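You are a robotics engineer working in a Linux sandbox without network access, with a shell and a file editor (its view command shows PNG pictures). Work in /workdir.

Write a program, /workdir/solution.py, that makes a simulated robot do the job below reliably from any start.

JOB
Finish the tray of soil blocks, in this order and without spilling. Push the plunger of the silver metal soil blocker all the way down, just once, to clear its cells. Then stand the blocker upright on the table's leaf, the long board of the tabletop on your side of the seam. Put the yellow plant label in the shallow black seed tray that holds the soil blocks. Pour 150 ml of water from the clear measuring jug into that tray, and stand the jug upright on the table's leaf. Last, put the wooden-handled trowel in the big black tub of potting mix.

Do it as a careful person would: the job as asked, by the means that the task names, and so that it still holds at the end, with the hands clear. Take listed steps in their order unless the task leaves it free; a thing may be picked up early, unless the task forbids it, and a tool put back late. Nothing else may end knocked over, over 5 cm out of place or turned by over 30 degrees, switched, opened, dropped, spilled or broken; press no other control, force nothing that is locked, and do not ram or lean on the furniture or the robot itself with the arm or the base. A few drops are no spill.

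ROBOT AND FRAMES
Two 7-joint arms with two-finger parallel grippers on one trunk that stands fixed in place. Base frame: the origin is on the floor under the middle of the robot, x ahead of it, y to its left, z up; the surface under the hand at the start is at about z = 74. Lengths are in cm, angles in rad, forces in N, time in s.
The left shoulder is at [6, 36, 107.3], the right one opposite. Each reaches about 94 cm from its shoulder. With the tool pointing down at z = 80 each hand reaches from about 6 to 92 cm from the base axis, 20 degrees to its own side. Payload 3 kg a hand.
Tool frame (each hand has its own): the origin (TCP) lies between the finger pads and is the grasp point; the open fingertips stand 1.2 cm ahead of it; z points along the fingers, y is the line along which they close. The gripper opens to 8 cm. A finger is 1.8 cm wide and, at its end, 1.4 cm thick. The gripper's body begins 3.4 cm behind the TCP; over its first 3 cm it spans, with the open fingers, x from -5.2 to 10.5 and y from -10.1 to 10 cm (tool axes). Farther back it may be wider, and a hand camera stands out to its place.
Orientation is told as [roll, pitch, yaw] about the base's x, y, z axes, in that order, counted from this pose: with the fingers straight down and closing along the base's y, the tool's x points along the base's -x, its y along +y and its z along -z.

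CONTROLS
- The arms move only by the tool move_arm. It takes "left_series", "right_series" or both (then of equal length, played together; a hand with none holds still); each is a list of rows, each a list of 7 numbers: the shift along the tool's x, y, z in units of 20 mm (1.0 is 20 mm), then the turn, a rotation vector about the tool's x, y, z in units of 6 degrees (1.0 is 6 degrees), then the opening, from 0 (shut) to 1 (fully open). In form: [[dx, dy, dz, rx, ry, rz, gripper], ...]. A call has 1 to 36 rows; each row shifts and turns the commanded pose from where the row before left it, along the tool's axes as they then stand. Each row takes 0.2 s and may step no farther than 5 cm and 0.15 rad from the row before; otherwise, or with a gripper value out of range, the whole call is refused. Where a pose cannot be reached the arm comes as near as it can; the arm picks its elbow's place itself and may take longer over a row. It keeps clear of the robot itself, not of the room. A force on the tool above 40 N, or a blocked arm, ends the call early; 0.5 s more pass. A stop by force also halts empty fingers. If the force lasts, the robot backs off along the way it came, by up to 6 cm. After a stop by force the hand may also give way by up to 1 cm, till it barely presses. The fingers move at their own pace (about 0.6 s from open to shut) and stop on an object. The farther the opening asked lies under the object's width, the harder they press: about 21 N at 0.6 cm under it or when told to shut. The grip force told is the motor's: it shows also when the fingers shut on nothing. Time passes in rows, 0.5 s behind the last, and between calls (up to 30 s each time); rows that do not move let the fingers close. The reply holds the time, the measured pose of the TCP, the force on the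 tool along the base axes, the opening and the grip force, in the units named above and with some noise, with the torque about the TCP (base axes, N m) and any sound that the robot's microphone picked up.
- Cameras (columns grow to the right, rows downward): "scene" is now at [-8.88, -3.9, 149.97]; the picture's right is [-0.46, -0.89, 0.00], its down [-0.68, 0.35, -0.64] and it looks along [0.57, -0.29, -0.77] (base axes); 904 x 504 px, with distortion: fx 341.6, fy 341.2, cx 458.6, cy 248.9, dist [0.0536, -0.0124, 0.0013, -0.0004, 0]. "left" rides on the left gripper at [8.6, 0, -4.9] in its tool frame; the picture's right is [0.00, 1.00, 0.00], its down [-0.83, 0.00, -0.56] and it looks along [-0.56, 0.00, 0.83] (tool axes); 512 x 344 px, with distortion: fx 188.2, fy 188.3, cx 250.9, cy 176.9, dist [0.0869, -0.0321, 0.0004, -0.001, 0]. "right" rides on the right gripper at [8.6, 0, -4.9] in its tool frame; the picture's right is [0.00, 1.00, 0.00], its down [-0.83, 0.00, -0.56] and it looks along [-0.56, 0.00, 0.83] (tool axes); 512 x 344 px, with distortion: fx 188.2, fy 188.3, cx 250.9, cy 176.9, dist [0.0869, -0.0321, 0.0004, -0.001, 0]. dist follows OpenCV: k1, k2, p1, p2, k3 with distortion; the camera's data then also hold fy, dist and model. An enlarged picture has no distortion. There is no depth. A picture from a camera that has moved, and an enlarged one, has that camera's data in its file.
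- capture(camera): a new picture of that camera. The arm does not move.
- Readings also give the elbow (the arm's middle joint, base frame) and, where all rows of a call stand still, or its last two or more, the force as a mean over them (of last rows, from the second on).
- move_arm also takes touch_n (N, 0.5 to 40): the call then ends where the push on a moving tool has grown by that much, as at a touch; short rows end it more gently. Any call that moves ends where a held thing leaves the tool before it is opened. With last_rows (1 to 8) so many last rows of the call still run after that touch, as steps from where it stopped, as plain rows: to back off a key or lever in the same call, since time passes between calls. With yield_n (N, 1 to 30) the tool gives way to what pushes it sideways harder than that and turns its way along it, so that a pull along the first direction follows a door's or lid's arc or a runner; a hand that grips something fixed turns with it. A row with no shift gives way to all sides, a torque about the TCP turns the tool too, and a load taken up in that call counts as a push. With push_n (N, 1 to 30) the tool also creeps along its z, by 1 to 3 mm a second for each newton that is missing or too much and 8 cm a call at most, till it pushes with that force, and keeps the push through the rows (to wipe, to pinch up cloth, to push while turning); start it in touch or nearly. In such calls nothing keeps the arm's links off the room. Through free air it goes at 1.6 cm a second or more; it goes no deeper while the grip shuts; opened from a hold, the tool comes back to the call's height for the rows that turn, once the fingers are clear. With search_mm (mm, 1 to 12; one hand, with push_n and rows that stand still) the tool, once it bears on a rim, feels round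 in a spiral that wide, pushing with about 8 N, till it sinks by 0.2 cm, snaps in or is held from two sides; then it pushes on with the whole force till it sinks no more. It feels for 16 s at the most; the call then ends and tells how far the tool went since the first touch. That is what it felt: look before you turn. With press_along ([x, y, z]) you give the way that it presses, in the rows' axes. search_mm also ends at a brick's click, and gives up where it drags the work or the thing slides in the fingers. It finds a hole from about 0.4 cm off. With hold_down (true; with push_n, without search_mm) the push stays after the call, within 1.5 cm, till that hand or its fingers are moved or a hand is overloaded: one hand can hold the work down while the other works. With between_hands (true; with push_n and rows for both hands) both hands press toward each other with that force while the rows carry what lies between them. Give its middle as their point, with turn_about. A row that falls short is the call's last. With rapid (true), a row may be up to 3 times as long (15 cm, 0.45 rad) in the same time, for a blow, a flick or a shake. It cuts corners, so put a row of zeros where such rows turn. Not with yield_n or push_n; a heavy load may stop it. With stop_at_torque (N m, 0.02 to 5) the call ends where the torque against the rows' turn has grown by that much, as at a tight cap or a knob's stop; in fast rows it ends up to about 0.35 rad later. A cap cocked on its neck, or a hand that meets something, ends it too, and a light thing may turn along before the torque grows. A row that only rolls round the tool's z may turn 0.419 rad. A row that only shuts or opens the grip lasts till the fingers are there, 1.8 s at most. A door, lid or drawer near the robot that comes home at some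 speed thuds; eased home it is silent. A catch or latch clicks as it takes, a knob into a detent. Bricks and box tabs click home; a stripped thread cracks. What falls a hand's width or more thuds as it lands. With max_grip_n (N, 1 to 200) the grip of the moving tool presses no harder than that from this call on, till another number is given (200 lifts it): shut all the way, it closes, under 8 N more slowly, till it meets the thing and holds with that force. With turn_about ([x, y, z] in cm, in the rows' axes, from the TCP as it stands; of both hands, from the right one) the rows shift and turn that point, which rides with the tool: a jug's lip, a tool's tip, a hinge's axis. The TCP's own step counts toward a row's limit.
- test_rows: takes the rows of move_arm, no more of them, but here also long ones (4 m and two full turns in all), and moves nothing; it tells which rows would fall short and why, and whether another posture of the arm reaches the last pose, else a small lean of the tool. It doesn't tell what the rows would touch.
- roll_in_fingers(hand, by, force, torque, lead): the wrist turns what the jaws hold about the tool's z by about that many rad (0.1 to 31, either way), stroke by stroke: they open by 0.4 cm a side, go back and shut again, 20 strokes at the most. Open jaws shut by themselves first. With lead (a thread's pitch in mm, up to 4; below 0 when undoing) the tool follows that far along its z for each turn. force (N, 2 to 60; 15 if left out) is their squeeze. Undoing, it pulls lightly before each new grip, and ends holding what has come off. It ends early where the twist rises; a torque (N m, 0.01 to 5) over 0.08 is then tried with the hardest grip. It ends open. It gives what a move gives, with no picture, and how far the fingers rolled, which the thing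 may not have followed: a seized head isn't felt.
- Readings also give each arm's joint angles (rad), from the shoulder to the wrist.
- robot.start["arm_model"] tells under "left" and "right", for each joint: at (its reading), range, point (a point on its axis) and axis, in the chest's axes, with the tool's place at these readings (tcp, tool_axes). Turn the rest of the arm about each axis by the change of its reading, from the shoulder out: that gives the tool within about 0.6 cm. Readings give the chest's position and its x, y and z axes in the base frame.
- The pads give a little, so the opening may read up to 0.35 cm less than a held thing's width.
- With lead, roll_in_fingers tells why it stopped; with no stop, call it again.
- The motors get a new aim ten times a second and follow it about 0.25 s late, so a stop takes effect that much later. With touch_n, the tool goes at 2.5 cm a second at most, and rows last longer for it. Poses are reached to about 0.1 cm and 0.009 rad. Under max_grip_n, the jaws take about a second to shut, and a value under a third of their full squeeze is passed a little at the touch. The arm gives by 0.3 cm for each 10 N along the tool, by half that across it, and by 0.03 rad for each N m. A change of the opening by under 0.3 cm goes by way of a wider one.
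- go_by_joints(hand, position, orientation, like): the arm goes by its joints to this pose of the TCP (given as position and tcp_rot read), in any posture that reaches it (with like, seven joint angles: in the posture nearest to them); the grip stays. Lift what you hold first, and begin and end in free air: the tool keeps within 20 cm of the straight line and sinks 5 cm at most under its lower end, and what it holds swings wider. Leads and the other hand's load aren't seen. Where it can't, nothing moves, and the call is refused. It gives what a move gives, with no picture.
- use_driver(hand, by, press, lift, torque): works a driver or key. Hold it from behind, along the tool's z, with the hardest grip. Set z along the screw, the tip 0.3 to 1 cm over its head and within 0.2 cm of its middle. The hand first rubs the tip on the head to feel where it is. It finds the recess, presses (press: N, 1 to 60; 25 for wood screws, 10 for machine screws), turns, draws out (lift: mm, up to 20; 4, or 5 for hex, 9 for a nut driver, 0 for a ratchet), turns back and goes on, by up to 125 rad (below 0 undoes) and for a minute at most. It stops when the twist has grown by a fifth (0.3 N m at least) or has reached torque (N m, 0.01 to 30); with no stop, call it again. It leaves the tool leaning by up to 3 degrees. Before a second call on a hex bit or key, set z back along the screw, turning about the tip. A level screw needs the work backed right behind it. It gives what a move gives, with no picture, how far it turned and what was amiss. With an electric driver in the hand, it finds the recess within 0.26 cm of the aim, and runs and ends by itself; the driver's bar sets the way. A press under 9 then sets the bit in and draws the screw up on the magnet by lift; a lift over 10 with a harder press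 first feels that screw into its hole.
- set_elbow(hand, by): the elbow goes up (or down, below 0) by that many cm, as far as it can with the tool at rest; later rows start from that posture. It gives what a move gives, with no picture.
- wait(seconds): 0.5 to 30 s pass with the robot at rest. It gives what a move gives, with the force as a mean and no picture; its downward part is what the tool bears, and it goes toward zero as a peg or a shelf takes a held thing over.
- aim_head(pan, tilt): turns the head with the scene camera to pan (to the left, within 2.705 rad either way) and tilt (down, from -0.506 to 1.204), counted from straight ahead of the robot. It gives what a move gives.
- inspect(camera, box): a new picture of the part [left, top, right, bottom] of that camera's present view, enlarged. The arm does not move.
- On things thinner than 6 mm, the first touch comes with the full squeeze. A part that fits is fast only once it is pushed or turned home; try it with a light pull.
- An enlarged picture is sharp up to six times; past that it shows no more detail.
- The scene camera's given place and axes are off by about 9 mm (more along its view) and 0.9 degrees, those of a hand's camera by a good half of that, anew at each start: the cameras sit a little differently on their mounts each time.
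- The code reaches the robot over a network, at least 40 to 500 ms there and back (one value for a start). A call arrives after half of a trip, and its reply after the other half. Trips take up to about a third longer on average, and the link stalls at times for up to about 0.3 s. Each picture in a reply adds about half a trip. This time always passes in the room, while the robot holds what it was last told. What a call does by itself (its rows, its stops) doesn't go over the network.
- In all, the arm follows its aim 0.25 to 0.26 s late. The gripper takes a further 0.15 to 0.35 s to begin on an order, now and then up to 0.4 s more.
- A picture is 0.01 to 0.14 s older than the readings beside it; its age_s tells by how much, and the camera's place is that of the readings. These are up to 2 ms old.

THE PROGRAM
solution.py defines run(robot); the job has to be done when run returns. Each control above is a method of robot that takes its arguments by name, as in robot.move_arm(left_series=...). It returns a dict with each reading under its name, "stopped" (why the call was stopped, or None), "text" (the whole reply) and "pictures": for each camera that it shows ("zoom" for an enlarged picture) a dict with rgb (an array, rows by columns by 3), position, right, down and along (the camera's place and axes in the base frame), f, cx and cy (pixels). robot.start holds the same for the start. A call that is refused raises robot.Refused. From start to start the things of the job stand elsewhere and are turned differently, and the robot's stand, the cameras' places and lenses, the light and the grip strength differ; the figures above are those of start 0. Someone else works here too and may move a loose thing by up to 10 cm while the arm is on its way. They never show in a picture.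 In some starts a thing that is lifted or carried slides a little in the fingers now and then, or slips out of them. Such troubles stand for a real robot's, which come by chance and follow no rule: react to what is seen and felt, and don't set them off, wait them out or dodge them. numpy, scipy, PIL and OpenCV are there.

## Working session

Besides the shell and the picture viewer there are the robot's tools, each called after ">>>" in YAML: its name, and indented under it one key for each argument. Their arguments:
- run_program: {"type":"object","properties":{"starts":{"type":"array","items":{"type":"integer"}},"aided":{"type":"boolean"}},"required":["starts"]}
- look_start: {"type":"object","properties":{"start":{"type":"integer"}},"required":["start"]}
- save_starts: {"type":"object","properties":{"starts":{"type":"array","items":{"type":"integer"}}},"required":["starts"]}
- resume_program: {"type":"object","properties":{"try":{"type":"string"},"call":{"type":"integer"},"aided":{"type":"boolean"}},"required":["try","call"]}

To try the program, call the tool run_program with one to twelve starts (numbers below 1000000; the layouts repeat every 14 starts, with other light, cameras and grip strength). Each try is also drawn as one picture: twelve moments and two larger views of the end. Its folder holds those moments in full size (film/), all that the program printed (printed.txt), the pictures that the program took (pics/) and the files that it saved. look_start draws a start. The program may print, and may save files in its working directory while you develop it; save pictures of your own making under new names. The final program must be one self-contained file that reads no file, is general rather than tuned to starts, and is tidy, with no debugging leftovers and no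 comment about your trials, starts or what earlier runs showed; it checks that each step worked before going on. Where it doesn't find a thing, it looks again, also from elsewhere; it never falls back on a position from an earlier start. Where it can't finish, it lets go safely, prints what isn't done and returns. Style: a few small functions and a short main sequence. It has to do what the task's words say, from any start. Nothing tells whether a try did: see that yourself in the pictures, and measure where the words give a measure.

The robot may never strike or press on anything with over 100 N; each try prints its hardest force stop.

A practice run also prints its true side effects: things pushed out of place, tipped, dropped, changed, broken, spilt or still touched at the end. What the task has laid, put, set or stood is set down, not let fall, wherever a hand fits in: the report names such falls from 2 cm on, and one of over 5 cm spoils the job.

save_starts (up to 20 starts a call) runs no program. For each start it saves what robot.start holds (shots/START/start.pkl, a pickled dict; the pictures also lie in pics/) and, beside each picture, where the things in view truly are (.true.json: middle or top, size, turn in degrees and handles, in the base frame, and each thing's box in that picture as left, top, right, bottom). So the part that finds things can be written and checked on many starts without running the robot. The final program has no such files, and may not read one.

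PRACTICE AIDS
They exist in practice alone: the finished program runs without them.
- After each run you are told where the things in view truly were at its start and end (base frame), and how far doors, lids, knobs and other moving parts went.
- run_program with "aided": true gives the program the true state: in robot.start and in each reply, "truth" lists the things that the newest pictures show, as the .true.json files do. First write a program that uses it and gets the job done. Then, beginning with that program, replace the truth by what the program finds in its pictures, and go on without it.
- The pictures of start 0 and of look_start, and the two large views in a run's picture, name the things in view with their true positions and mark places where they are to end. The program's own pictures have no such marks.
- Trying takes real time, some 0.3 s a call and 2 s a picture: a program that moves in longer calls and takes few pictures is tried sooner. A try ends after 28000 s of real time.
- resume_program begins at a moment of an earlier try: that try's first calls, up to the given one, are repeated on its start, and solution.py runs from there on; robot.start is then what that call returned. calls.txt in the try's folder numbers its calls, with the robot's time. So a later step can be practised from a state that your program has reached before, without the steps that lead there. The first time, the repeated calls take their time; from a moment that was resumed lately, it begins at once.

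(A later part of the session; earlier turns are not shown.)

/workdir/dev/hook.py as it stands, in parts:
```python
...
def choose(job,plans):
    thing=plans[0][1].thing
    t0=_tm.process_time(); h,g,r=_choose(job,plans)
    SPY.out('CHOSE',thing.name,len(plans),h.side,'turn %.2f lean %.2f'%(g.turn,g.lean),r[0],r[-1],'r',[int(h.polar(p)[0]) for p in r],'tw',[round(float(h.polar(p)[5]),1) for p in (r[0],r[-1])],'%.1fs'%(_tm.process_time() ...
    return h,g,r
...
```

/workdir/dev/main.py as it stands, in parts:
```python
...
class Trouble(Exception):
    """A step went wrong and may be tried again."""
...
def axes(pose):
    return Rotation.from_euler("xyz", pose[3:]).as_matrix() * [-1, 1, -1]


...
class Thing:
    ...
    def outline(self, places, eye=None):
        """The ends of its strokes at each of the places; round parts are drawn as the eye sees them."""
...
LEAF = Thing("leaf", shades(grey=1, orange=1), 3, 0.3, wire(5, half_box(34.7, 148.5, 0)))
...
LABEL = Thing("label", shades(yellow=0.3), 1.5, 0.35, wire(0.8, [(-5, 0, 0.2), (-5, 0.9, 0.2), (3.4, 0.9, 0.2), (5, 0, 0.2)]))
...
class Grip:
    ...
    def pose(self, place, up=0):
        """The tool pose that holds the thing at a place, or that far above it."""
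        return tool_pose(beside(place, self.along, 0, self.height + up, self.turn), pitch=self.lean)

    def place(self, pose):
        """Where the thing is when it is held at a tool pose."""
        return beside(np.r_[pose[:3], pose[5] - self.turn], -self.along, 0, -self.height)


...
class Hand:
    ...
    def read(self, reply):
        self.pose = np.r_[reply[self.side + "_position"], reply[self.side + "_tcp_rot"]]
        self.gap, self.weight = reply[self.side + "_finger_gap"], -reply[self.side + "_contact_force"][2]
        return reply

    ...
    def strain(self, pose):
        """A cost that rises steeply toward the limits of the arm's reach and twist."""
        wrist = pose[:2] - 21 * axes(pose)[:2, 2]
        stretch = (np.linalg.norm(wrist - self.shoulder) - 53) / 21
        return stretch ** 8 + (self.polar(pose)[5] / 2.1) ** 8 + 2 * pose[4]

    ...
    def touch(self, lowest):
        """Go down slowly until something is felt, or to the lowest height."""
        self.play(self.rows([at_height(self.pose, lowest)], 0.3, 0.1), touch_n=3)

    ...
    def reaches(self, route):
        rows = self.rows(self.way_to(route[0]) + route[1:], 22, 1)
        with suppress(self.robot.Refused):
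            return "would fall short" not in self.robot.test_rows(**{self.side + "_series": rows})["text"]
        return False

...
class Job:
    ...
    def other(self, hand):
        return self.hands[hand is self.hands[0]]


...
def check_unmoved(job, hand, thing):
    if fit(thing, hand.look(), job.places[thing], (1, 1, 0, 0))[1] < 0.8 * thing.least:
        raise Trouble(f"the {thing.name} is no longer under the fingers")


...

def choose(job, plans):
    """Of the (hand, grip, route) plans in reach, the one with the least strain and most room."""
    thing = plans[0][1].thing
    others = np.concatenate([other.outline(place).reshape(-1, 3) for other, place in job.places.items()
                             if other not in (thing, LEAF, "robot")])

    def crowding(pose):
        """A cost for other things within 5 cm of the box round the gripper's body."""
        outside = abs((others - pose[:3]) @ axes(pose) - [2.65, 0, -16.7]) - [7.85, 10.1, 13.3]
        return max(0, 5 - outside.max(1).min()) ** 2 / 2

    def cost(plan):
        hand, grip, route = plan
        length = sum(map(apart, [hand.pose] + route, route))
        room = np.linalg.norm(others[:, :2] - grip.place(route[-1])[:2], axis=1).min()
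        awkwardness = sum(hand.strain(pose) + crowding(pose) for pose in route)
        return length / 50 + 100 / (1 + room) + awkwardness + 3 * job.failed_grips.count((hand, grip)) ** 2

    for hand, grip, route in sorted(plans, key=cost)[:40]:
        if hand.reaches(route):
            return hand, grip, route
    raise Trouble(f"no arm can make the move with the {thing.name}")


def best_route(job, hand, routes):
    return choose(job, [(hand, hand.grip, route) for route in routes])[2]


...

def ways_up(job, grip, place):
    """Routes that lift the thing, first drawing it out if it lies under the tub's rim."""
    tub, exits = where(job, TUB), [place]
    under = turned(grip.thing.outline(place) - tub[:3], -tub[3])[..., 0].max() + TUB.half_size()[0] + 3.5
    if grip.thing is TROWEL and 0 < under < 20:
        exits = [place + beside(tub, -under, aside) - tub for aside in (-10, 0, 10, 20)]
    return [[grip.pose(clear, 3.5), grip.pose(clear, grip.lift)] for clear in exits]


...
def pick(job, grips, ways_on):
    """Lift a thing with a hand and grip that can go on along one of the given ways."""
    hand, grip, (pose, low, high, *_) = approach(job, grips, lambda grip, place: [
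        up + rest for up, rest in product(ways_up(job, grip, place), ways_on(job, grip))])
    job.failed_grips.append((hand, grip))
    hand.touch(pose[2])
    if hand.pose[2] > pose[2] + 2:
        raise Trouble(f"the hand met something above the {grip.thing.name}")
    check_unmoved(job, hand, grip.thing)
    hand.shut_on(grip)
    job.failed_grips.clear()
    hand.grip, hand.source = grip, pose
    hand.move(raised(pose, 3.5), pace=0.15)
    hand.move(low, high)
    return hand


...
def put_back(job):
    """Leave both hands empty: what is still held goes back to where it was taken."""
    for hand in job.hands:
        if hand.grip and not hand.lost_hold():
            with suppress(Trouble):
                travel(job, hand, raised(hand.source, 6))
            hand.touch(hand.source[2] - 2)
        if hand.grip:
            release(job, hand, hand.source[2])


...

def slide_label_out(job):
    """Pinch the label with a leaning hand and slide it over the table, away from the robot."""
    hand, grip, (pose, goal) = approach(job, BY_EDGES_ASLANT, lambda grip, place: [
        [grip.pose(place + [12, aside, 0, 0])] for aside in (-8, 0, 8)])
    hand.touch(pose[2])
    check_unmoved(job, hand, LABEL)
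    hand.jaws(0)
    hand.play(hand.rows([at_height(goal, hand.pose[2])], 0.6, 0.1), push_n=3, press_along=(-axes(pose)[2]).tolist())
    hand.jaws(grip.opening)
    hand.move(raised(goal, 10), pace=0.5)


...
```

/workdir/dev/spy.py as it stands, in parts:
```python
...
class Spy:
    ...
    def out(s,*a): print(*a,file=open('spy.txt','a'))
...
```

```bash
cd /workdir; python3 - <<'E'
s=open('dev/main.py').read()
a=s.index("def choose("); b=s.index("def best_route")
s=s[:a]+'''def clearance(points, pose):
    """How far the points stay outside the box round the gripper's body and the wrist."""
    return (abs((points - pose[:3]) @ axes(pose) - [2.65, 0, -16.7]) - [7.85, 10.1, 13.3]).max(1).min()


def choose(job, plans):
    """Of the (hand, grip, route) plans in reach, the one with the least strain and most room."""
    thing = plans[0][1].thing
    others = np.concatenate([other.outline(place).reshape(-1, 3) for other, place in job.places.items()
                             if other not in (thing, LEAF, "robot")])

    def cost(plan):
        hand, grip, route = plan
        length = sum(map(apart, [hand.pose] + route, route))
        room = np.linalg.norm(others[:, :2] - grip.place(route[-1])[:2], axis=1).min()
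        awkwardness = sum(hand.strain(pose) + max(0, 5 - clearance(others, pose)) ** 2 / 2 for pose in route)
        return length / 50 + 100 / (1 + room) + awkwardness + 3 * job.failed_grips.count((hand, grip)) ** 2

    for hand, grip, route in sorted(plans, key=cost)[:40]:
        if all(clearance(others, pose) > 0 for pose in route) and hand.reaches(route):
            return hand, grip, route
    raise Trouble(f"no arm can make the move with the {thing.name}")


'''+s[b:]
s=s.replace('''def ways_up(job''','''def lower_onto(job, hand, grip, pose):
    hand.touch(pose[2])
    if hand.pose[2] > pose[2] + 2:
        raise Trouble(f"the hand met something above the {grip.thing.name}")
    check_unmoved(job, hand, grip.thing)


def ways_up(job''')
s=s.replace('''    job.failed_grips.append((hand, grip))
    hand.touch(pose[2])
    if hand.pose[2] > pose[2] + 2:
        raise Trouble(f"the hand met something above the {grip.thing.name}")
    check_unmoved(job, hand, grip.thing)
''','''    job.failed_grips.append((hand, grip))
    lower_onto(job, hand, grip, pose)
''')
s=s.replace('''    hand.touch(pose[2])
    check_unmoved(job, hand, LABEL)
''','''    lower_onto(job, hand, grip, pose)
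''')
s=s.replace('''        slide_label_out(job)
        find_afresh''','''        with suppress(Trouble):
            slide_label_out(job)
        find_afresh''')
open('dev/main.py','w').write(s)
h=open('dev/hook.py').read()
h=h.replace("""    SPY.out('CHOSE',thing.name,len(plans),""","""    O=np.concatenate([o.outline(p).reshape(-1,3) for o,p in job.places.items() if o not in (thing,LEAF,'robot')])
    SPY.out('CHOSE',thing.name,'clr %.1f'%min(clearance(O,p) for p in r),len(plans),""")
open('dev/hook.py','w').write(h)
E
./mk; cat > dev/sum.py <<'E'
import sys,re,glob
for pat in sys.argv[1:]:
  for d in sorted(glob.glob('runs/'+pat)):
    L=open(d+'/spy.txt').read().split('\n'); clr={}
    for l in L:
        m=re.match(r'CHOSE (\w+) clr (\S+) \d+ (\w)\w+ turn \S+ lean (\S+)',l)
        if m: k=m[1][:3]+m[3]+(m[4][1:3] if float(m[4]) else ''); clr[k]=min(clr.get(k,99),float(m[2]))
    lack=[l.split()[1] for l in L if l.startswith('LACK')][-3:]
    pour=[re.sub(r'.*q ','',l) for l in L if 'see/pour' in l]
    print(d[5:],clr,lack,pour,'fail-tests',sum('would fall' in l for l in L))
    for l in L:
        if 'leant' in l or l.startswith('TROUBLE') or 'thud' in l: print('    ',l[:200])
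E
```

```text
(no output)
```

>>> run_program:
  starts: [127,128,129,130,131,132,133,134,135,136,138,139]
  aided: true

```text
start 127: the program ran to its end; ended at 614 s after 166 calls; force stops 0; side effects: none; picture: runs/022_start127/film.png
truly, at the start (base frame, cm): soil blocker plunger middle [74.4, 6.8, 85.1], slid to -0.0 (shut 0.0, open 5.3); soil blocker middle [74.3, 6.8, 83.2], turned -180.0 degrees; table leaf top [40.0, 25.0, 74.0], turned 180.0 degrees; plant label middle [43.2, 42.0, 74.1], turned 59.0 degrees; seed tray middle [86.3, 6.0, 77.2], turned 176.0 degrees; measuring jug middle [32.8, -16.0, 81.2], turned 171.0 degrees; garden trowel middle [38.1, -29.7, 74.6], turned -90.0 degrees; mixing tub middle [84.9, -29.5, 81.8], turned 178.0 degrees
truly, at the end (base frame, cm): soil blocker plunger middle [40.2, 71.4, 84.7], slid to -0.0 (shut 0.0, open 5.3); soil blocker middle [40.1, 71.4, 82.7], turned 179.0 degrees; table leaf top [40.0, 25.0, 74.0], turned 180.0 degrees; seed tray middle [86.3, 6.0, 77.2], turned 176.0 degrees; measuring jug middle [41.2, 41.1, 81.2], turned -4.0 degrees; garden trowel middle [75.2, -29.4, 82.9], turned -91.0 degrees; mixing tub middle [84.9, -29.5, 81.8], turned 178.0 degrees
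truly, parts that move: soil blocker plunger slides from 0 (shut) to 53 (open) mm: -0 at the start, -0 to 53 on the way, -0 at the end
All done.

start 128: the program ran to its end; ended at 212 s after 103 calls; force stops 0; side effects: none; picture: runs/022_start128/film.png
truly, at the start (base frame, cm): soil blocker plunger middle [74.4, 11.8, 85.1], slid to -0.0 (shut 0.0, open 5.3); soil blocker middle [74.3, 11.8, 83.2], turned -180.0 degrees; table leaf top [40.0, 30.0, 74.0], turned 180.0 degrees; plant label middle [42.5, 42.6, 74.1], turned -55.0 degrees; seed tray middle [86.3, 11.0, 77.2], turned 176.0 degrees; measuring jug middle [33.1, -7.5, 81.2], turned 0.0 degrees; garden trowel middle [38.1, -24.7, 74.6], turned -90.0 degrees; mixing tub middle [84.9, -24.5, 81.8], turned 178.0 degrees
truly, at the end (base frame, cm): soil blocker plunger middle [40.3, 16.7, 84.7], slid to -0.0 (shut 0.0, open 5.3); soil blocker middle [40.2, 16.7, 82.7], turned 177.0 degrees; table leaf top [40.0, 30.0, 74.0], turned 180.0 degrees; plant label middle [42.5, 42.6, 74.1], turned -55.0 degrees; seed tray middle [86.3, 11.0, 77.2], turned 176.0 degrees; measuring jug middle [33.1, -7.5, 81.2], turned 0.0 degrees; garden trowel middle [38.1, -24.7, 74.6], turned -90.0 degrees; mixing tub middle [84.9, -24.5, 81.8], turned 178.0 degrees
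truly, parts that move: soil blocker plunger slides from 0 (shut) to 53 (open) mm: -0 at the start, -0 to 53 on the way, -0 at the end
lay_label: no arm can make the move with the label
lay_label: no arm can make the move with the label
lay_label: no arm can make the move with the label
lay_label: no arm can make the move with the label
lay_label: no arm can make the move with the label
lay_label: no arm can make the move with the label
lay_label: no arm can make the move with the label
lay_label: no arm can make the move with the label
lay_label: no arm can make the move with the label
lay_label: no arm can make the move with the label
Not done: lay_label, water_tray, lay_trowel

start 129: the program ran to its end; ended at 386 s after 204 calls; force stops 1, the hardest at 40 N; side effects: none; picture: runs/022_start129/film.png
truly, at the start (base frame, cm): soil blocker plunger middle [69.4, 11.8, 85.1], slid to -0.0 (shut 0.0, open 5.3); soil blocker middle [69.3, 11.8, 83.2], turned -180.0 degrees; table leaf top [35.0, 30.0, 74.0], turned 180.0 degrees; plant label middle [31.2, 12.2, 74.1], turned -89.0 degrees; seed tray middle [81.3, 11.0, 77.2], turned 176.0 degrees; measuring jug middle [28.9, -9.2, 81.2], turned -40.0 degrees; garden trowel middle [33.1, -24.7, 74.6], turned -90.0 degrees; mixing tub middle [79.9, -24.5, 81.8], turned 178.0 degrees
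truly, at the end (base frame, cm): soil blocker plunger middle [35.7, 72.0, 84.7], slid to -0.0 (shut 0.0, open 5.3); soil blocker middle [35.6, 72.0, 82.7], turned 179.0 degrees; table leaf top [35.0, 30.0, 74.0], turned 180.0 degrees; plant label middle [68.1, 8.3, 74.5], turned -94.0 degrees; seed tray middle [81.4, 11.0, 77.2], turned 176.0 degrees; measuring jug middle [29.6, -9.5, 81.2], turned -40.0 degrees; garden trowel middle [33.1, -24.7, 74.6], turned -90.0 degrees; mixing tub middle [79.9, -24.5, 81.8], turned 178.0 degrees
truly, parts that move: soil blocker plunger slides from 0 (shut) to 53 (open) mm: -0 at the start, -0 to 53 on the way, -0 at the end
water_tray: no arm can make the move with the jug
water_tray: no arm can make the move with the jug
water_tray: no arm can make the move with the jug
water_tray: no arm can make the move with the jug
water_tray: no arm can make the move with the jug
water_tray: no arm can make the move with the jug
water_tray: no arm can make the move with the jug
water_tray: no arm can make the move with the jug
water_tray: no arm can make the move with the jug
water_tray: no arm can make the move with the jug
Not done: water_tray, lay_trowel

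start 130: the program ran to its end; ended at 575 s after 155 calls; force stops 1, the hardest at 40 N; side effects: none; picture: runs/022_start130/film.png
truly, at the start (base frame, cm): soil blocker plunger middle [69.4, 11.8, 85.1], slid to -0.0 (shut 0.0, open 5.3); soil blocker middle [69.3, 11.8, 83.2], turned -180.0 degrees; table leaf top [35.0, 30.0, 74.0], turned -180.0 degrees; plant label middle [39.9, 41.8, 74.1], turned 127.0 degrees; seed tray middle [81.3, 11.0, 77.2], turned 176.0 degrees; measuring jug middle [32.5, 14.4, 81.2], turned 21.0 degrees; garden trowel middle [33.1, -24.7, 74.6], turned -90.0 degrees; mixing tub middle [79.9, -24.5, 81.8], turned 178.0 degrees
truly, at the end (base frame, cm): soil blocker plunger middle [35.5, 74.2, 84.7], slid to -0.0 (shut 0.0, open 5.3); soil blocker middle [35.4, 74.2, 82.7], turned 179.0 degrees; table leaf top [35.0, 30.0, 74.0], turned -180.0 degrees; seed tray middle [81.3, 11.0, 77.2], turned 176.0 degrees; measuring jug middle [38.1, 44.2, 81.2], turned 0.0 degrees; garden trowel middle [70.9, -23.9, 83.0], turned -92.0 degrees; mixing tub middle [79.9, -24.5, 81.8], turned 178.0 degrees
truly, parts that move: soil blocker plunger slides from 0 (shut) to 53 (open) mm: -0 at the start, -0 to 53 on the way, -0 at the end
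All done.

start 131: the program ran to its end; ended at 234 s after 94 calls; force stops 1, the hardest at 40 N; side effects: none; picture: runs/022_start131/film.png
truly, at the start (base frame, cm): soil blocker plunger middle [74.4, 6.8, 85.1], slid to -0.0 (shut 0.0, open 5.3); soil blocker middle [74.3, 6.8, 83.2], turned -180.0 degrees; table leaf top [40.0, 25.0, 74.0], turned 180.0 degrees; plant label middle [37.6, 27.0, 74.1], turned 118.0 degrees; seed tray middle [86.3, 6.0, 77.2], turned 176.0 degrees; measuring jug middle [33.0, 1.7, 81.2], turned 143.0 degrees; garden trowel middle [38.1, -29.7, 74.6], turned -90.0 degrees; mixing tub middle [84.9, -29.5, 81.8], turned 178.0 degrees
truly, at the end (base frame, cm): soil blocker plunger middle [43.7, 72.8, 84.7], slid to -0.0 (shut 0.0, open 5.3); soil blocker middle [43.6, 72.8, 82.7], turned 178.0 degrees; table leaf top [40.0, 25.0, 74.0], turned 180.0 degrees; plant label middle [72.7, 3.2, 74.5], turned 86.0 degrees; seed tray middle [86.3, 6.0, 77.2], turned 176.0 degrees; measuring jug middle [33.0, 1.7, 81.2], turned 143.0 degrees; garden trowel middle [38.1, -29.7, 74.6], turned -90.0 degrees; mixing tub middle [84.9, -29.5, 81.8], turned 178.0 degrees
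truly, parts that move: soil blocker plunger slides from 0 (shut) to 53 (open) mm: -0 at the start, -0 to 53 on the way, -0 at the end
water_tray: the arm fell short
water_tray: the arm fell short
water_tray: the arm fell short
water_tray: the arm fell short
water_tray: the arm fell short
water_tray: the arm fell short
water_tray: the arm fell short
water_tray: the arm fell short
water_tray: the arm fell short
water_tray: the arm fell short
withdraw: the arm fell short
withdraw: the arm fell short
withdraw: the arm fell short
Not done: water_tray, lay_trowel

start 132: the program ran to its end; ended at 752 s after 207 calls; force stops 1, the hardest at 40 N; side effects: none; picture: runs/022_start132/film.png
truly, at the start (base frame, cm): soil blocker plunger middle [74.4, 11.8, 85.1], slid to -0.0 (shut 0.0, open 5.3); soil blocker middle [74.3, 11.8, 83.2], turned -180.0 degrees; table leaf top [40.0, 30.0, 74.0], turned -180.0 degrees; plant label middle [35.2, 43.9, 74.1], turned -9.0 degrees; seed tray middle [86.3, 11.0, 77.2], turned 176.0 degrees; measuring jug middle [36.0, 1.5, 81.2], turned 68.0 degrees; garden trowel middle [38.1, -24.7, 74.6], turned -90.0 degrees; mixing tub middle [84.9, -24.5, 81.8], turned 178.0 degrees
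truly, at the end (base frame, cm): soil blocker plunger middle [38.1, 74.1, 84.7], slid to -0.0 (shut 0.0, open 5.3); soil blocker middle [38.0, 74.1, 82.7], turned 180.0 degrees; table leaf top [40.0, 30.0, 74.0], turned -180.0 degrees; seed tray middle [86.3, 11.0, 77.2], turned 176.0 degrees; measuring jug middle [39.9, 44.2, 81.2], turned -1.0 degrees; garden trowel middle [76.1, -24.2, 82.9], turned -120.0 degrees; mixing tub middle [84.9, -24.5, 81.8], turned 178.0 degrees
truly, parts that move: soil blocker plunger slides from 0 (shut) to 53 (open) mm: -0 at the start, -0 to 53 on the way, -0 at the end
water_tray: the jug slipped out
lay_trowel: the hand met something above the trowel
All done.

start 133: the program ran to its end; ended at 663 s after 180 calls; force stops 1, the hardest at 40 N; side effects: none; picture: runs/022_start133/film.png
truly, at the start (base frame, cm): soil blocker plunger middle [69.4, 11.8, 85.1], slid to -0.0 (shut 0.0, open 5.3); soil blocker middle [69.3, 11.8, 83.2], turned -180.0 degrees; table leaf top [35.0, 30.0, 74.0], turned -180.0 degrees; plant label middle [48.1, 33.3, 74.1], turned 174.0 degrees; seed tray middle [81.3, 11.0, 77.2], turned 176.0 degrees; measuring jug middle [29.2, -9.1, 81.2], turned -10.0 degrees; garden trowel middle [33.1, -24.7, 74.6], turned -90.0 degrees; mixing tub middle [79.9, -24.5, 81.8], turned 178.0 degrees
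truly, at the end (base frame, cm): soil blocker plunger middle [37.1, 77.5, 84.7], slid to -0.0 (shut 0.0, open 5.3); soil blocker middle [37.0, 77.5, 82.7], turned 178.0 degrees; table leaf top [35.0, 30.0, 74.0], turned -180.0 degrees; seed tray middle [81.3, 11.0, 77.2], turned 176.0 degrees; measuring jug middle [38.1, 47.1, 81.2], turned -4.0 degrees; garden trowel middle [71.8, -18.8, 83.0], turned -122.0 degrees; mixing tub middle [79.9, -24.5, 81.8], turned 178.0 degrees
truly, parts that move: soil blocker plunger slides from 0 (shut) to 53 (open) mm: -0 at the start, -0 to 53 on the way, -0 at the end
lay_trowel: the trowel is no longer under the fingers
lay_trowel: the hand met something above the trowel
All done.

start 134: the program ran to its end; ended at 618 s after 177 calls; force stops 2, the hardest at 40 N; side effects: none; picture: runs/022_start134/film.png
truly, at the start (base frame, cm): soil blocker plunger middle [69.4, 6.8, 85.1], slid to -0.0 (shut 0.0, open 5.3); soil blocker middle [69.3, 6.8, 83.2], turned -180.0 degrees; table leaf top [35.0, 25.0, 74.0], turned 180.0 degrees; plant label middle [36.8, 38.7, 74.1], turned -80.0 degrees; seed tray middle [81.3, 6.0, 77.2], turned 176.0 degrees; measuring jug middle [28.8, -15.7, 81.2], turned 98.0 degrees; garden trowel middle [33.1, -29.7, 74.6], turned -90.0 degrees; mixing tub middle [79.9, -29.5, 81.8], turned 178.0 degrees
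truly, at the end (base frame, cm): soil blocker plunger middle [35.8, 66.5, 84.7], slid to -0.0 (shut 0.0, open 5.3); soil blocker middle [35.7, 66.5, 82.7], turned 180.0 degrees; table leaf top [35.0, 25.0, 74.0], turned 180.0 degrees; seed tray middle [81.3, 6.0, 77.2], turned 176.0 degrees; measuring jug middle [37.1, 36.5, 81.2], turned 1.0 degrees; garden trowel middle [70.7, -29.2, 83.0], turned -92.0 degrees; mixing tub middle [79.9, -29.5, 81.8], turned 178.0 degrees
truly, parts that move: soil blocker plunger slides from 0 (shut) to 53 (open) mm: -0 at the start, -0 to 53 on the way, -0 at the end
All done.

start 135: the program ran to its end; ended at 238 s after 385 calls; force stops 0; side effects: blocker plunger is still touched; picture: runs/022_start135/film.png
truly, at the start (base frame, cm): soil blocker plunger middle [69.4, 11.8, 85.1], slid to -0.0 (shut 0.0, open 5.3); soil blocker middle [69.3, 11.8, 83.2], turned -180.0 degrees; table leaf top [35.0, 30.0, 74.0], turned 180.0 degrees; plant label middle [42.2, 26.1, 74.1], turned -116.0 degrees; seed tray middle [81.3, 11.0, 77.2], turned 176.0 degrees; measuring jug middle [32.4, -8.9, 81.2], turned -59.0 degrees; garden trowel middle [33.1, -24.7, 74.6], turned -90.0 degrees; mixing tub middle [79.9, -24.5, 81.8], turned 178.0 degrees
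truly, at the end (base frame, cm): soil blocker plunger middle [48.9, 54.9, 105.9], slid to -0.0 (shut 0.0, open 5.3); soil blocker middle [48.9, 54.9, 103.9], turned 180.0 degrees; table leaf top [35.0, 30.0, 74.0], turned 180.0 degrees; plant label middle [42.2, 26.1, 74.1], turned -116.0 degrees; seed tray middle [81.3, 11.0, 77.2], turned 176.0 degrees; measuring jug middle [32.4, -8.9, 81.2], turned -59.0 degrees; garden trowel middle [33.1, -24.7, 74.6], turned -90.0 degrees; mixing tub middle [79.9, -24.5, 81.8], turned 178.0 degrees
truly, parts that move: soil blocker plunger slides from 0 (shut) to 53 (open) mm: -0 at the start, -0 to 53 on the way, -0 at the end
stand_blocker: stopped in row 12 (left hand): the held thing left the tool; the commanded pose is now the measured one
stand_blocker: no arm can make the move with the blocker
stand_blocker: no arm can make the move with the blocker
stand_blocker: no arm can make the move with the blocker
stand_blocker: no arm can make the move with the blocker
stand_blocker: no arm can make the move with the blocker
stand_blocker: no arm can make the move with the blocker
stand_blocker: no arm can make the move with the blocker
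stand_blocker: no arm can make the move with the blocker
stand_blocker: no arm can make the move with the blocker
Not done: stand_blocker, lay_label, water_tray, lay_trowel

start 136: the program ran to its end; ended at 603 s after 159 calls; force stops 2, the hardest at 40 N; side effects: none; picture: runs/022_start136/film.png
truly, at the start (base frame, cm): soil blocker plunger middle [69.4, 16.8, 85.1], slid to -0.0 (shut 0.0, open 5.3); soil blocker middle [69.3, 16.8, 83.2], turned -180.0 degrees; table leaf top [35.0, 35.0, 74.0], turned 180.0 degrees; plant label middle [36.5, 47.3, 74.1], turned -179.0 degrees; seed tray middle [81.3, 16.0, 77.2], turned 176.0 degrees; measuring jug middle [27.6, 7.2, 81.2], turned -103.0 degrees; garden trowel middle [33.1, -19.7, 74.6], turned -90.0 degrees; mixing tub middle [79.9, -19.5, 81.8], turned 178.0 degrees
truly, at the end (base frame, cm): soil blocker plunger middle [37.0, 80.4, 84.7], slid to -0.0 (shut 0.0, open 5.3); soil blocker middle [36.9, 80.4, 82.7], turned 179.0 degrees; table leaf top [35.0, 35.0, 74.0], turned 180.0 degrees; seed tray middle [81.3, 16.0, 77.2], turned 176.0 degrees; measuring jug middle [38.3, 50.9, 81.2], turned -6.0 degrees; garden trowel middle [70.4, -19.5, 82.9], turned -92.0 degrees; mixing tub middle [79.9, -19.5, 81.8], turned 178.0 degrees
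truly, parts that move: soil blocker plunger slides from 0 (shut) to 53 (open) mm: -0 at the start, -0 to 53 on the way, -0 at the end
All done.

start 138: the program ran to its end; ended at 605 s after 173 calls; force stops 0; side effects: none; picture: runs/022_start138/film.png
truly, at the start (base frame, cm): soil blocker plunger middle [69.4, 11.8, 85.1], slid to -0.0 (shut 0.0, open 5.3); soil blocker middle [69.3, 11.8, 83.2], turned -180.0 degrees; table leaf top [35.0, 30.0, 74.0], turned 180.0 degrees; plant label middle [47.3, 40.0, 74.1], turned -150.0 degrees; seed tray middle [81.3, 11.0, 77.2], turned 176.0 degrees; measuring jug middle [31.1, 8.3, 81.2], turned -95.0 degrees; garden trowel middle [33.1, -24.7, 74.6], turned -90.0 degrees; mixing tub middle [79.9, -24.5, 81.8], turned 178.0 degrees
truly, at the end (base frame, cm): soil blocker plunger middle [33.9, 75.5, 84.7], slid to -0.0 (shut 0.0, open 5.3); soil blocker middle [33.8, 75.5, 82.7], turned -177.0 degrees; table leaf top [35.0, 30.0, 74.0], turned 180.0 degrees; seed tray middle [81.4, 11.0, 77.2], turned 176.0 degrees; measuring jug middle [35.8, 46.0, 81.2], turned 5.0 degrees; garden trowel middle [70.6, -24.3, 82.9], turned -91.0 degrees; mixing tub middle [79.9, -24.5, 81.8], turned 178.0 degrees
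truly, parts that move: soil blocker plunger slides from 0 (shut) to 53 (open) mm: -0 at the start, -0 to 53 on the way, -0 at the end
lay_label: the label slipped out
All done.

start 139: the program ran to its end; ended at 747 s after 212 calls; force stops 2, the hardest at 40 N; side effects: none; picture: runs/022_start139/film.png
truly, at the start (base frame, cm): soil blocker plunger middle [74.4, 6.8, 85.1], slid to -0.0 (shut 0.0, open 5.3); soil blocker middle [74.3, 6.8, 83.2], turned -180.0 degrees; table leaf top [40.0, 25.0, 74.0], turned 180.0 degrees; plant label middle [32.2, 24.1, 74.1], turned -178.0 degrees; seed tray middle [86.3, 6.0, 77.2], turned 176.0 degrees; measuring jug middle [37.5, -7.7, 81.2], turned 29.0 degrees; garden trowel middle [38.1, -29.7, 74.6], turned -90.0 degrees; mixing tub middle [84.9, -29.5, 81.8], turned 178.0 degrees
truly, at the end (base frame, cm): soil blocker plunger middle [39.2, 68.8, 84.7], slid to -0.0 (shut 0.0, open 5.3); soil blocker middle [39.1, 68.8, 82.7], turned 179.0 degrees; table leaf top [40.0, 25.0, 74.0], turned 180.0 degrees; seed tray middle [86.3, 6.0, 77.2], turned 176.0 degrees; measuring jug middle [41.2, 38.7, 81.2], turned -4.0 degrees; garden trowel middle [75.3, -29.0, 83.0], turned -91.0 degrees; mixing tub middle [84.9, -29.5, 81.8], turned 178.0 degrees
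truly, parts that move: soil blocker plunger slides from 0 (shut) to 53 (open) mm: -0 at the start, -0 to 53 on the way, -0 at the end
water_tray: no arm can make the move with the jug
lay_trowel: the hand met something above the trowel
lay_trowel: the trowel slipped out
All done.
```

```bash
cd /workdir; python3 dev/sum.py '022_*' | uniq -c | cut -c1-230; echo; ./sp 022_start128 "STEP stand" "TROUBLE" 200
```

```text
      1 022_start127 {'blol': 12.1, 'labl': 2.1, 'jugl': 2.4, 'tror': 5.5} ['5.2', '-2.9', '1.2'] ['0.40 err [-0.02  0.05  0.  ] 0.5s'] fail-tests 2
      1 022_start128 {'blol': 12.1} [] [] fail-tests 0
     10      TROUBLE Trouble('no arm can make the move with the label')
      1 022_start129 {'blol': 12.1, 'labl': 2.1, 'jugl': 0.2} [] ['0.27 err [13.03 -0.99 -0.51] 0.4s'] fail-tests 78
     10      TROUBLE Trouble('no arm can make the move with the jug')
      1 022_start130 {'blol': 12.1, 'labl': 1.7, 'jugl': 2.0, 'tror.2': 4.4} ['7.3', '-0.9', '1.2'] ['0.42 err [ 0.1  -0.45  0.32] 0.4s'] fail-tests 0
      1 022_start131 {'blol': 12.1, 'labl': 2.1} [] [] fail-tests 0
     13      TROUBLE Trouble('the arm fell short')
      1 022_start132 {'blol': 12.1, 'labl.6': 5.3, 'labl': 2.1, 'jugl': 2.1, 'tror': 3.9} ['9.8', '2.7', '-1.4'] ['0.45 err [0.26 0.31 0.19] 0.5s'] fail-tests 0
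      1      TROUBLE Trouble('the jug slipped out')
      1      TROUBLE Trouble('the hand met something above the trowel')
      1 022_start133 {'blol': 12.1, 'labl': 2.1, 'jugl': 2.7, 'tror.2': 4.6, 'tror': 4.3} ['4.2', '-1.9', '-3.9'] ['0.41 err [ 0.64 -1.11  1.05] 0.4s'] fail-tests 0
      1      TROUBLE Trouble('the trowel is no longer under the fingers')
      1      TROUBLE Trouble('the hand met something above the trowel')
      1 022_start134 {'blol': 12.1, 'labl.6': 6.2, 'labl': 2.1, 'jugl': 1.6, 'tror.2': 4.6} ['8.8', '-7.5', '-4.4'] ['0.43 err [ 0.38 -0.1  -0.62] 0.4s'] fail-tests 0
      1 022_start135 {'blol': 12.1} [] [] fail-tests 288
      1      TROUBLE Trouble('stopped in row 12 (left hand): the held thing left the tool; the commanded pose is now the measured one')
      9      TROUBLE Trouble('no arm can make the move with the blocker')
      1 022_start136 {'blol': 12.1, 'labl': 2.1, 'jugl': 1.4, 'tror': 5.6} ['19.5', '-1.9', '1.2'] ['0.42 err [ 0.1  -0.2  -0.27] 0.4s'] fail-tests 0
      1 022_start138 {'blol': 12.1, 'labl': 1.3, 'jugl': 1.6, 'tror.2': 4.5} ['9.8', '-1.4', '8.8'] ['0.41 err [-0.19  0.22 -0.85] 0.5s'] fail-tests 0
      1      TROUBLE Trouble('the label slipped out')
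      1 022_start139 {'blol': 12.1, 'labl.6': 6.9, 'labl': 2.1, 'jugl': 0.0, 'tror': 5.5, 'tror.2': 6.0} ['12.9', '2.7', '-7.5'] ['0.42 err [-0.11 -0.53  0.71] 0.5s'] fail-tests 0
      1      TROUBLE Trouble('no arm can make the move with the jug')
      1      TROUBLE Trouble('the hand met something above the trowel')
      1      TROUBLE Trouble('the trowel slipped out')

STEP stand_blocker
  #22 move l 58.3 [48.09 51.94 120.26] [0.00 0.00 0.0] [0.6 0.4 0.0] gap 0.01 30.5 q [0.1 -0.4 -0.4 2.1 -0.1 1.4 -0.2] 
  #23 go_b l 59.0 [48.01 51.95 120.04] [0.00 0.00 0.0] [0.9 -0.9 0.6] gap 0.01 31.1 q [0.1 -0.4 -0.4 2.1 -0.1 1.4 -0.2] 
FIT where/find_afresh blocker [74.85 10.78 74.   -0.01] q 0.44 err [ 0.55 -0.92  0.28] 0.8s
CHOSE blocker clr 12.1 32 left turn 0.00 lean 0.00 [ 74.85  10.78 108.5    0.     0.    -0.01] [40.08 16.72 98.    0.    0.   -0.06] r [73 73 73 73 39 39 39] tw [1.1 1.2] 0.0s
  #27 move l 66.2 [74.95 10.68 108.84] [-0.00 0.0 -0.00] [-0.4 0.0 -0.6] gap 4.75 0.1 q [0.4 0.6 -0.1 1.1 0.1 1.4 0.3] 
FIT see/approach blocker [74.38 11.63 74.   -0.02] q 0.45 err [ 0.08 -0.07 -0.11] 0.5s
CHOSE blocker clr 12.1 32 left turn 0.00 lean 0.00 [ 74.38  11.63 108.5    0.     0.    -0.02] [40.08 16.72 98.    0.    0.   -0.06] r [72 72 72 72 39 39 39] tw [1.1 1.2] 0.0s
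  #30 move l 67.7 [74.42 11.61 108.42] [-0.00 0.0 -0.02] [0.7 -0.5 0.2] gap 4.75 0.0 q [0.4 0.6 -0.1 1.2 0.1 1.4 0.3] 
  #31 move l 75.2 [74.36 11.72 97.84] [-0.00 0.0 -0.02] [-0.7 -0.1 0.5] gap 4.75 0.1 q [0.4 0.6 -0.1 1.4 0.1 1.1 0.3] 
FIT check_unmoved/lower_onto blocker [74.94 11.72 74.   -0.02] q 0.41 err [ 0.64  0.02 -0.11] 0.1s
  #33 move l 77.4 [74.36 11.74 97.89] [-0.00 0.0 -0.02] [-0.28 0.26 0.2] gap 0.61 40.1 q [0.4 0.6 -0.1 1.4 0.1 1.1 0.3] 
  #34 move l 79.3 [74.42 11.57 101.49] [0.0 -0.00 -0.02] [0.3 -0.1 -7.4] gap 0.61 39.8 q [0.4 0.6 -0.1 1.3 0.0 1.2 0.3] 
      TRUE soil blocker [74.5 11.6 86.8] 179.0 0
  #35 move l 81.1 [74.27 11.61 108.98] [0.00 0.00 -0.01] [-0.4 -0.5 -6.8] gap 0.61 39.9 q [0.4 0.6 -0.1 1.2 0.0 1.4 0.3] 
      TRUE soil blocker [74.4 11.6 94.3] 179.0 1
CHOSE blocker clr 12.1 8 left turn 0.00 lean 0.00 [ 40.08  16.72 109.     0.     0.    -0.06] [40.08 16.72 98.    0.    0.   -0.06] r [39 39 39] tw [1.2 1.2] 0.0s
  #37 move l 86.5 [40.07 16.56 104.03] [-0.00 0.0 -0.05] [-0.9 0.2 -6.5] gap 0.61 40.3 q [0.5 -0.4 -0.0 2.6 -0.0 1.0 0.5] 
      TRUE soil blocker [40.3 16.5 89.3] 177.0 1
  #38 move l 92.1 [40.14 16.68 97.39] [-0.00 0.0 -0.05] [-0.9 0.6 -4.8] gap 0.61 40.4 q [0.5 -0.3 -0.0 2.7 -0.0 0.8 0.5] stopped in row 25 (left hand): the force on the tool changed by as much as was 
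      TRUE soil blocker [40.2 16.7 82.7] 177.0 0
  #39 move l 94.4 [40.16 16.67 97.41] [-0.00 -0.00 -0.05] [-0.14 -0.05 -0.86] gap 4.76 0.1 q [0.5 -0.3 -0.0 2.7 -0.0 0.8 0.5] 
  #40 move l 96.2 [40.2 16.69 107.51] [-0.00 -0.00 -0.05] [-0.8 -0.2 -1.1] gap 4.76 0.0 q [0.5 -0.5 -0.0 2.5 0.0 1.1 0.5] 
FIT see/put blocker [40.14 16.59 74.   -0.04] q 0.49 err [-0.06 -0.11  0.53] 0.5s
STEP lay_label
  #42 move l 100.1 [48.16 51.78 120.22] [0.00 0.00 -0.00] [0.6 -0.3 1.1] gap 4.76 0.1 q [0.2 -0.4 -0.5 2.1 -0.2 1.4 -0.2] 
  #43 go_b l 101.2 [48.01 52.01 119.95] [-0.00 0.0 0.00] [-0.5 0.2 0.1] gap 4.76 0.1 q [0.1 -0.4 -0.4 2.1 -0.1 1.4 -0.2] 
FIT where/find_afresh label [43.   42.05 74.    2.19] q 0.62 err [ 0.5  -0.55  0.66] 1.0s
  #46 move l 107.2 [59.02 11.32 109.77] [0.00 0.00 -0.06] [-0.2 1.0 0.1] gap 4.76 0.2 q [0.4 0.1 0.0 1.9 -0.0 1.2 0.4] 
FIT see/look_into tray [86.4  10.78 74.   -0.07] q 0.51 err [ 0.1  -0.22  0.15] 0.4s
TROUBLE Trouble('no arm can make the move with the label')
```

```bash
cd /workdir; ./sp 022_start129 "STEP water" "TROUBLE" 260; echo; ./sp 022_start131 "STEP lay_label" "TROUBLE" 230 | tail -22; echo;  ./sp 022_start135 "STEP stand" "no arm" 200 | head -30
```

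```text
STEP water_tray
  #79 move l 193.0 [47.75 51.88 120.04] [-0.00 0.0 0.00] [-0.5 -0.3 0.5] gap 4.77 0.1 q [0.3 -0.4 -0.5 2.1 -0.2 1.4 -0.2] 
  #80 go_b l 194.5 [48.01 51.95 119.98] [0.00 0.00 0.00] [0.4 -0.1 0.8] gap 4.77 0.1 q [-0.1 -0.4 -0.2 2.1 -0.1 1.4 -0.3] 
FIT where/find_afresh jug [28.09 -9.8  74.   -0.7 ] q 0.44 err [ 0.5  -1.69 -0.31] 8.0s
CHOSE jug clr 0.2 8 left turn -1.57 lean 0.00 [ 34.19 -14.97  95.9    0.     0.    -2.27] [71.31 14.9  97.1   1.22  0.   -0.89] r [58 58 58 58 72 72 71 70 68] tw [-0.4 0.2] 0.0s
  #84 move l 211.4 [34.04 -15.0 96.1] [0.00 -0.00 -2.27] [0.5 1.1 0.4] gap 7.98 0.0 q [0.7 0.2 0.4 2.1 -0.1 0.8 -1.1] 
FIT see/approach jug [27.91 -8.16 74.   -0.7 ] q 0.51 err [ 0.31 -0.05 -0.31] 1.4s
  #86 right hand would fall short: row 3 4 5 6 7 8 9 10 11 12 13 14 15 (row 3: the arm would meet the other arm; short by 2.8 cm and 0.05 rad; no clear posture reaches the last pose from here; 
  #87 right hand would fall short: row 3 4 5 6 7 8 9 10 11 12 13 14 15 (row 3: the arm would meet the other arm; short by 2.8 cm and 0.05 rad; no clear posture reaches the last pose from here; 
CHOSE jug clr 1.6 8 left turn 1.57 lean 0.00 [ 34.01 -13.33  95.9    0.     0.     0.87] [71.31 14.9  97.1  -1.22  0.    2.25] r [56 56 56 56 72 72 71 70 68] tw [2.7 -2.9] 0.0s
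  #89 move l 220.9 [34.02 -13.35 95.89] [-0.00 -0.00 0.86] [-0.5 -0.1 -0.2] gap 7.98 0.0 q [0.7 0.2 0.4 2.1 -0.1 0.8 2.0] 
FIT see/approach jug [27.81 -8.3  74.   -0.7 ] q 0.55 err [ 0.21 -0.19  0.11] 1.5s
  #91 right hand would fall short: row 3 4 5 6 7 8 9 10 11 12 13 14 15 (row 3: the arm would meet the other arm; short by 1.6 cm and 0.03 rad; no clear posture reaches the last pose from here; 
  #92 right hand would fall short: row 3 4 5 6 7 8 9 10 11 12 13 14 15 (row 3: the arm would meet the other arm; short by 1.6 cm and 0.03 rad; no clear posture reaches the last pose from here; 
CHOSE jug clr 1.6 8 left turn 1.57 lean 0.00 [ 33.95 -13.43  95.9    0.     0.     0.87] [71.31 14.9  97.1  -1.22  0.    2.25] r [56 56 56 56 72 72 71 70 68] tw [2.7 -2.9] 0.0s
  #94 move l 223.8 [33.92 -13.33 95.9] [0.00 0.00 0.87] [-0.4 -0.4 0.3] gap 7.98 0.2 q [0.7 0.2 0.4 2.1 -0.1 0.8 2.0] 
  #95 move l 231.6 [33.94 -13.41 85.52] [0.00 0.00 0.87] [-0.9 -0.4 -1.5] gap 7.98 0.1 q [0.8 0.4 0.2 2.2 -0.1 0.6 2.0] 
FIT check_unmoved/lower_onto jug [27.81 -8.2  74.   -0.7 ] q 0.46 err [ 0.21 -0.1   0.11] 0.1s
  #97 move l 233.9 [33.89 -13.36 85.57] [-0.00 0.00 0.87] [-0.69 0.67 0.08] gap 4.86 34.9 q [0.8 0.4 0.2 2.2 -0.1 0.6 2.0] 
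  #98 move l 235.9 [33.96 -13.42 88.9] [0.00 -0.00 0.87] [0.0 -0.5 -5.0] gap 4.79 33.2 q [0.8 0.3 0.2 2.2 -0.1 0.7 2.0] 
      TRUE measuring jug [29.3 -9.5 84.2] -40.0 2
  #99 move l 239.0 [34.11 -13.45 106.34] [0.00 0.00 0.87] [-0.4 -0.2 -4.7] gap 4.79 32.6 q [0.8 0.1 0.3 2.0 -0.0 1.1 1.9] 
      TRUE measuring jug [29.4 -9.5 101.7] -40.0 2
CHOSE jug clr 1.6 2 left turn 1.57 lean 0.00 [ 76.85  19.4  107.93  -0.38   0.     2.25] [71.31 14.9  97.1  -1.22  0.    2.25] r [72 72 71 70 68] tw [-3.0 -2.9] 0.0s
  #101 move l 246.9 [56.56 -3.71 107.13] [-0.18 0.00 -1.44] [-0.3 -0.5 -3.7] gap 4.79 32.4 q [0.4 0.4 0.3 1.5 0.0 1.4 -0.8] 
      TRUE measuring jug [61.7 -3.0 101.4] -173.0 12
  #102 move l 254.8 [75.22 16.47 107.95] [-0.37 0.00 2.51] [-0.2 -0.3 -5.3] gap 4.79 33.1 q [0.0 0.5 0.4 1.4 -0.6 1.2 -3.2] 
      TRUE measuring jug [72.9 13.3 101.4] 54.0 23
  #103 move l 256.2 [76.81 19.23 108.11] [-0.38 0.0 2.25] [1.1 -0.6 -4.7] gap 4.79 32.6 q [-0.0 0.5 0.4 1.5 -0.6 1.1 -3.4] 
      TRUE measuring jug [73.8 16.8 101.5] 39.0 24
FIT see/pour tray [94.43 10.01 74.   -0.08] q 0.27 err [13.03 -0.99 -0.51] 0.4s
  #105 left hand would fall short: row 2 3 4 (row 2: joint 7 at its end (1 is at the shoulder); short by 3.5 cm and 0.0 rad; another posture of the arm reaches the last pose)
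  #106 left hand would fall short: row 3 4 5 6 7 8 9 10 (row 3: the arm is stretched; short by 2.2 cm and 0.85 rad; another posture of the arm reaches the last pose)
TROUBLE Trouble('no arm can make the move with the jug')

  #65 move l 174.3 [46.98 39.96 92.02] [0.00 -0.64 -1.57] [0.38 -0.15 0.05] gap 3.2 0.0 q [1.2 -0.4 -1.5 2.6 0.2 0.8 -2.1] 
  #66 move l 176.0 [47.0 39.19 91.14] [0.00 -0.64 -1.57] [0.1 0.1 0.1] gap 3.2 0.0 q [1.3 -0.4 -1.6 2.6 0.3 0.8 -2.1] 
  #67 move l 178.1 [47.01 39.23 91.08] [0.0 -0.64 -1.57] [-0.16 0.17 -0.05] gap 1.67 23.4 q [1.3 -0.4 -1.6 2.6 0.3 0.8 -2.1] 
  #68 move r 180.4 [46.99 34.65 94.59] [0.00 -0.64 1.56] [-0.03 -0.06 0.11] gap 4.84 0.1 q [0.8 0.8 0.3 1.4 0.4 0.4 -0.9] 
  #69 move r 182.2 [46.96 29.69 98.41] [0.00 -0.64 1.56] [0.3 -0.3 -0.2] gap 4.84 0.0 q [0.8 0.6 0.3 1.6 0.5 0.4 -1.0] 
  #70 move r 190.3 [47.81 -51.92 120.07] [0.00 0.0 -0.00] [0.1 -0.1 0.1] gap 4.84 0.1 q [0.1 -0.4 -0.4 2.1 -0.1 1.4 -0.2] 
  #71 move r 191.4 [47.8 -51.92 120.08] [0.0 0.00 -0.00] [0.2 0.04 0.05] gap 4.84 0.1 q [0.1 -0.4 -0.4 2.1 -0.1 1.4 -0.2] 
  #72 go_b r 192.5 [48.01 -51.96 119.97] [0.0 0.00 -0.00] [-0.3 -0.1 -0.4] gap 4.84 0.0 q [0.1 -0.4 -0.4 2.1 -0.1 1.4 -0.2] 
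CHOSE label clr 2.1 4 left turn 0.00 lean 0.00 [50.    7.49 88.2   0.    0.   -1.64] [72.94  5.79 74.7   0.    0.   -1.64] r [52 57 65 67 73 73] tw [-0.3 -0.4] 0.0s
  #74 move l 201.0 [69.95 6.0 78.8] [0.0 0.00 -1.64] [0.6 -0.4 0.0] gap 1.67 24.2 q [2.9 -1.2 -2.1 1.4 -1.1 1.1 -0.7] 
      TRUE plant label [69.7 3.4 78.9] 86.0 1
  #75 move l 202.2 [72.91 5.8 78.69] [0.0 0.00 -1.64] [-0.8 -0.1 -0.2] gap 1.67 24.5 q [2.9 -1.4 -1.9 1.3 -1.3 1.3 -0.7] 
      TRUE plant label [72.7 3.2 78.7] 86.0 1
  #76 move l 205.7 [72.91 5.81 75.69] [0.0 0.00 -1.64] [0.4 -0.8 -0.6] gap 1.67 24.0 q [2.9 -1.5 -1.9 1.2 -1.4 1.3 -0.7] | stopped in row 13 (left hand): the force on the tool changed by as much as was asked; the c
      TRUE plant label [72.7 3.2 75.7] 86.0 1
  #77 move l 207.8 [72.91 5.81 75.69] [0.0 0.00 -1.64] [-0.12 -0.1 0.15] gap 4.8 0.0 q [2.9 -1.5 -1.9 1.2 -1.4 1.3 -0.7] 
      TRUE plant label [72.7 3.2 74.5] 86.0 0
  #78 move l 209.9 [72.93 5.85 85.67] [0.0 0.00 -1.64] [0.3 0.2 -1.0] gap 4.8 0.1 q [2.8 -1.4 -1.8 1.3 -1.3 1.4 -0.7] 
FIT see/put label [72.72  3.36 74.5  -1.65] q 0.75 err [ 0.02  0.16 -0.31] 0.2s
STEP water_tray
  #80 move l 212.8 [72.84 5.93 105.08] [0.00 0.0 -1.63] [-0.4 -0.5 -0.5] gap 4.8 0.0 q [2.9 -1.2 -1.6 1.1 -1.2 1.7 -0.8] left hand out of reach approached as far as the arm can: row 6 (row 6: joint 1 at its end (1 is at the should
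TROUBLE Trouble('the arm fell short')

STEP stand_blocker
  #22 move l 60.0 [47.93 52.01 119.78] [-0.00 -0.00 -0.00] [0.0 0.0 -0.1] gap 0.02 29.5 q [-0.1 -0.4 -0.2 2.1 -0.1 1.4 -0.3] 
  #23 go_b l 60.9 [47.96 51.99 120.01] [-0.00 -0.00 -0.00] [-0.1 0.4 -0.8] gap 0.02 30.0 q [-0.1 -0.4 -0.2 2.1 -0.1 1.4 -0.3] 
FIT where/find_afresh blocker [69.52 12.97 74.   -0.  ] q 0.44 err [0.12 1.27 0.78] 0.9s
CHOSE blocker clr 12.1 32 left turn 0.00 lean 0.00 [ 69.52  12.97 108.5    0.     0.    -0.  ] [35.2  75.34 98.    0.    0.    0.  ] r [67 67 67 67 48 48 48] tw [1.1 -0.1] 0.0s
  #27 move l 68.4 [69.58 13.05 108.29] [0.00 -0.00 -0.00] [-0.8 0.5 -0.1] gap 4.81 0.2 q [0.3 0.4 0.1 1.5 -0.0 1.2 0.4] 
FIT see/approach blocker [69.29 11.56 74.   -0.01] q 0.44 err [-0.11 -0.14  0.39] 0.4s
CHOSE blocker clr 12.1 32 left turn 0.00 lean 0.00 [ 69.29  11.56 108.5    0.     0.    -0.01] [35.2  75.34 98.    0.    0.    0.  ] r [67 67 67 67 48 48 48] tw [1.1 -0.1] 0.0s
  #30 move l 70.3 [69.27 11.61 108.45] [0.00 0.00 -0.01] [0.0 0.2 -0.8] gap 4.81 0.0 q [0.3 0.4 0.1 1.5 -0.1 1.3 0.4] 
  #31 move l 78.0 [69.27 11.55 97.99] [0.00 0.00 -0.01] [-0.8 -0.7 -0.6] gap 4.81 0.1 q [0.3 0.5 0.1 1.6 -0.1 1.0 0.4] 
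FIT check_unmoved/lower_onto blocker [69.48 11.75 74.   -0.01] q 0.39 err [0.08 0.05 0.39] 0.1s
  #33 move l 80.5 [69.26 11.58 97.98] [0.00 0.00 -0.01] [0.07 0.75 -0.05] gap 0.63 38.2 q [0.3 0.5 0.1 1.6 -0.1 1.0 0.4] 
  #34 move l 82.6 [69.25 11.61 101.49] [-0.00 0.00 -0.01] [0.1 -0.8 -6.8] gap 0.63 38.2 q [0.3 0.4 0.1 1.6 -0.1 1.1 0.4] 
      TRUE soil blocker [69.5 11.6 86.6] 179.0 0
  #35 move l 84.5 [69.34 11.58 109.04] [0.0 -0.00 -0.01] [0.5 0.1 -7.8] gap 0.63 38.2 q [0.3 0.4 0.1 1.5 -0.0 1.3 0.4] 
      TRUE soil blocker [69.7 11.5 94.2] 179.0 1
CHOSE blocker clr 34.0 8 left turn 0.00 lean 0.00 [ 35.2   75.34 109.     0.     0.     0.  ] [35.2  75.34 98.    0.    0.    0.  ] r [48 48 48] tw [-0.1 -0.1] 0.0s
  #37 move l 87.6 [69.79 28.15 108.73] [0.0 -0.00 -0.01] [-1.3 1.0 -6.6] gap 0.03 26.5 q [0.1 0.3 0.0 1.7 -0.0 1.2 0.1] stopped in row 12 (left hand): the held thing left the tool; the commanded pose 
      TRUE soil blocker [70.3 28.5 92.9] 179.0 2
TROUBLE Trouble('stopped in row 12 (left hand): the held thing left the tool; the commanded pose is now the measured one')
  #38 move l 91.3 [69.18 11.38 104.12] [-0.00 -0.00 -0.01] [0.4 -0.4 -6.4] gap 0.03 26.7 q [0.3 0.4 0.1 1.6 -0.1 1.2 0.4] 
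      TRUE soil blocker [70.0 8.3 88.6] 179.0 11
  #39 move l 95.9 [69.29 11.49 99.02] [-0.00 -0.00 -0.01] [1.5 0.8 -2.4] gap 0.03 26.7 q [0.3 0.5 0.1 1.6 -0.1 1.0 0.4] stopped in row 19 (left hand): the force on the tool changed by as much as was a
      TRUE soil blocker [69.7 14.1 83.4] 176.0 7
  #40 move l 98.0 [69.28 11.5 98.98] [-0.00 -0.00 -0.01] [0.36 0.3 -0.62] gap 4.79 0.2 q [0.3 0.5 0.1 1.6 -0.1 1.0 0.4] 
      TRUE soil blocker [69.7 14.9 83.2] 176.0 2
  #41 move l 99.9 [69.28 11.48 108.86] [-0.00 0.0 -0.01] [0.8 -1.0 -6.5] gap 4.8 0.2 q [0.3 0.4 0.1 1.5 -0.0 1.3 0.4] 
      TRUE soil blocker [70.1 14.0 93.0] 178.0 2
  #42 move l 104.2 [47.93 52.02 120.17] [0.00 0.00 0.0] [-0.3 -0.7 -7.0] gap 4.79 0.0 q [-0.1 -0.4 -0.2 2.1 -0.1 1.4 -0.3] 
      TRUE soil blocker [48.4 53.5 104.4] -179.0 5
```

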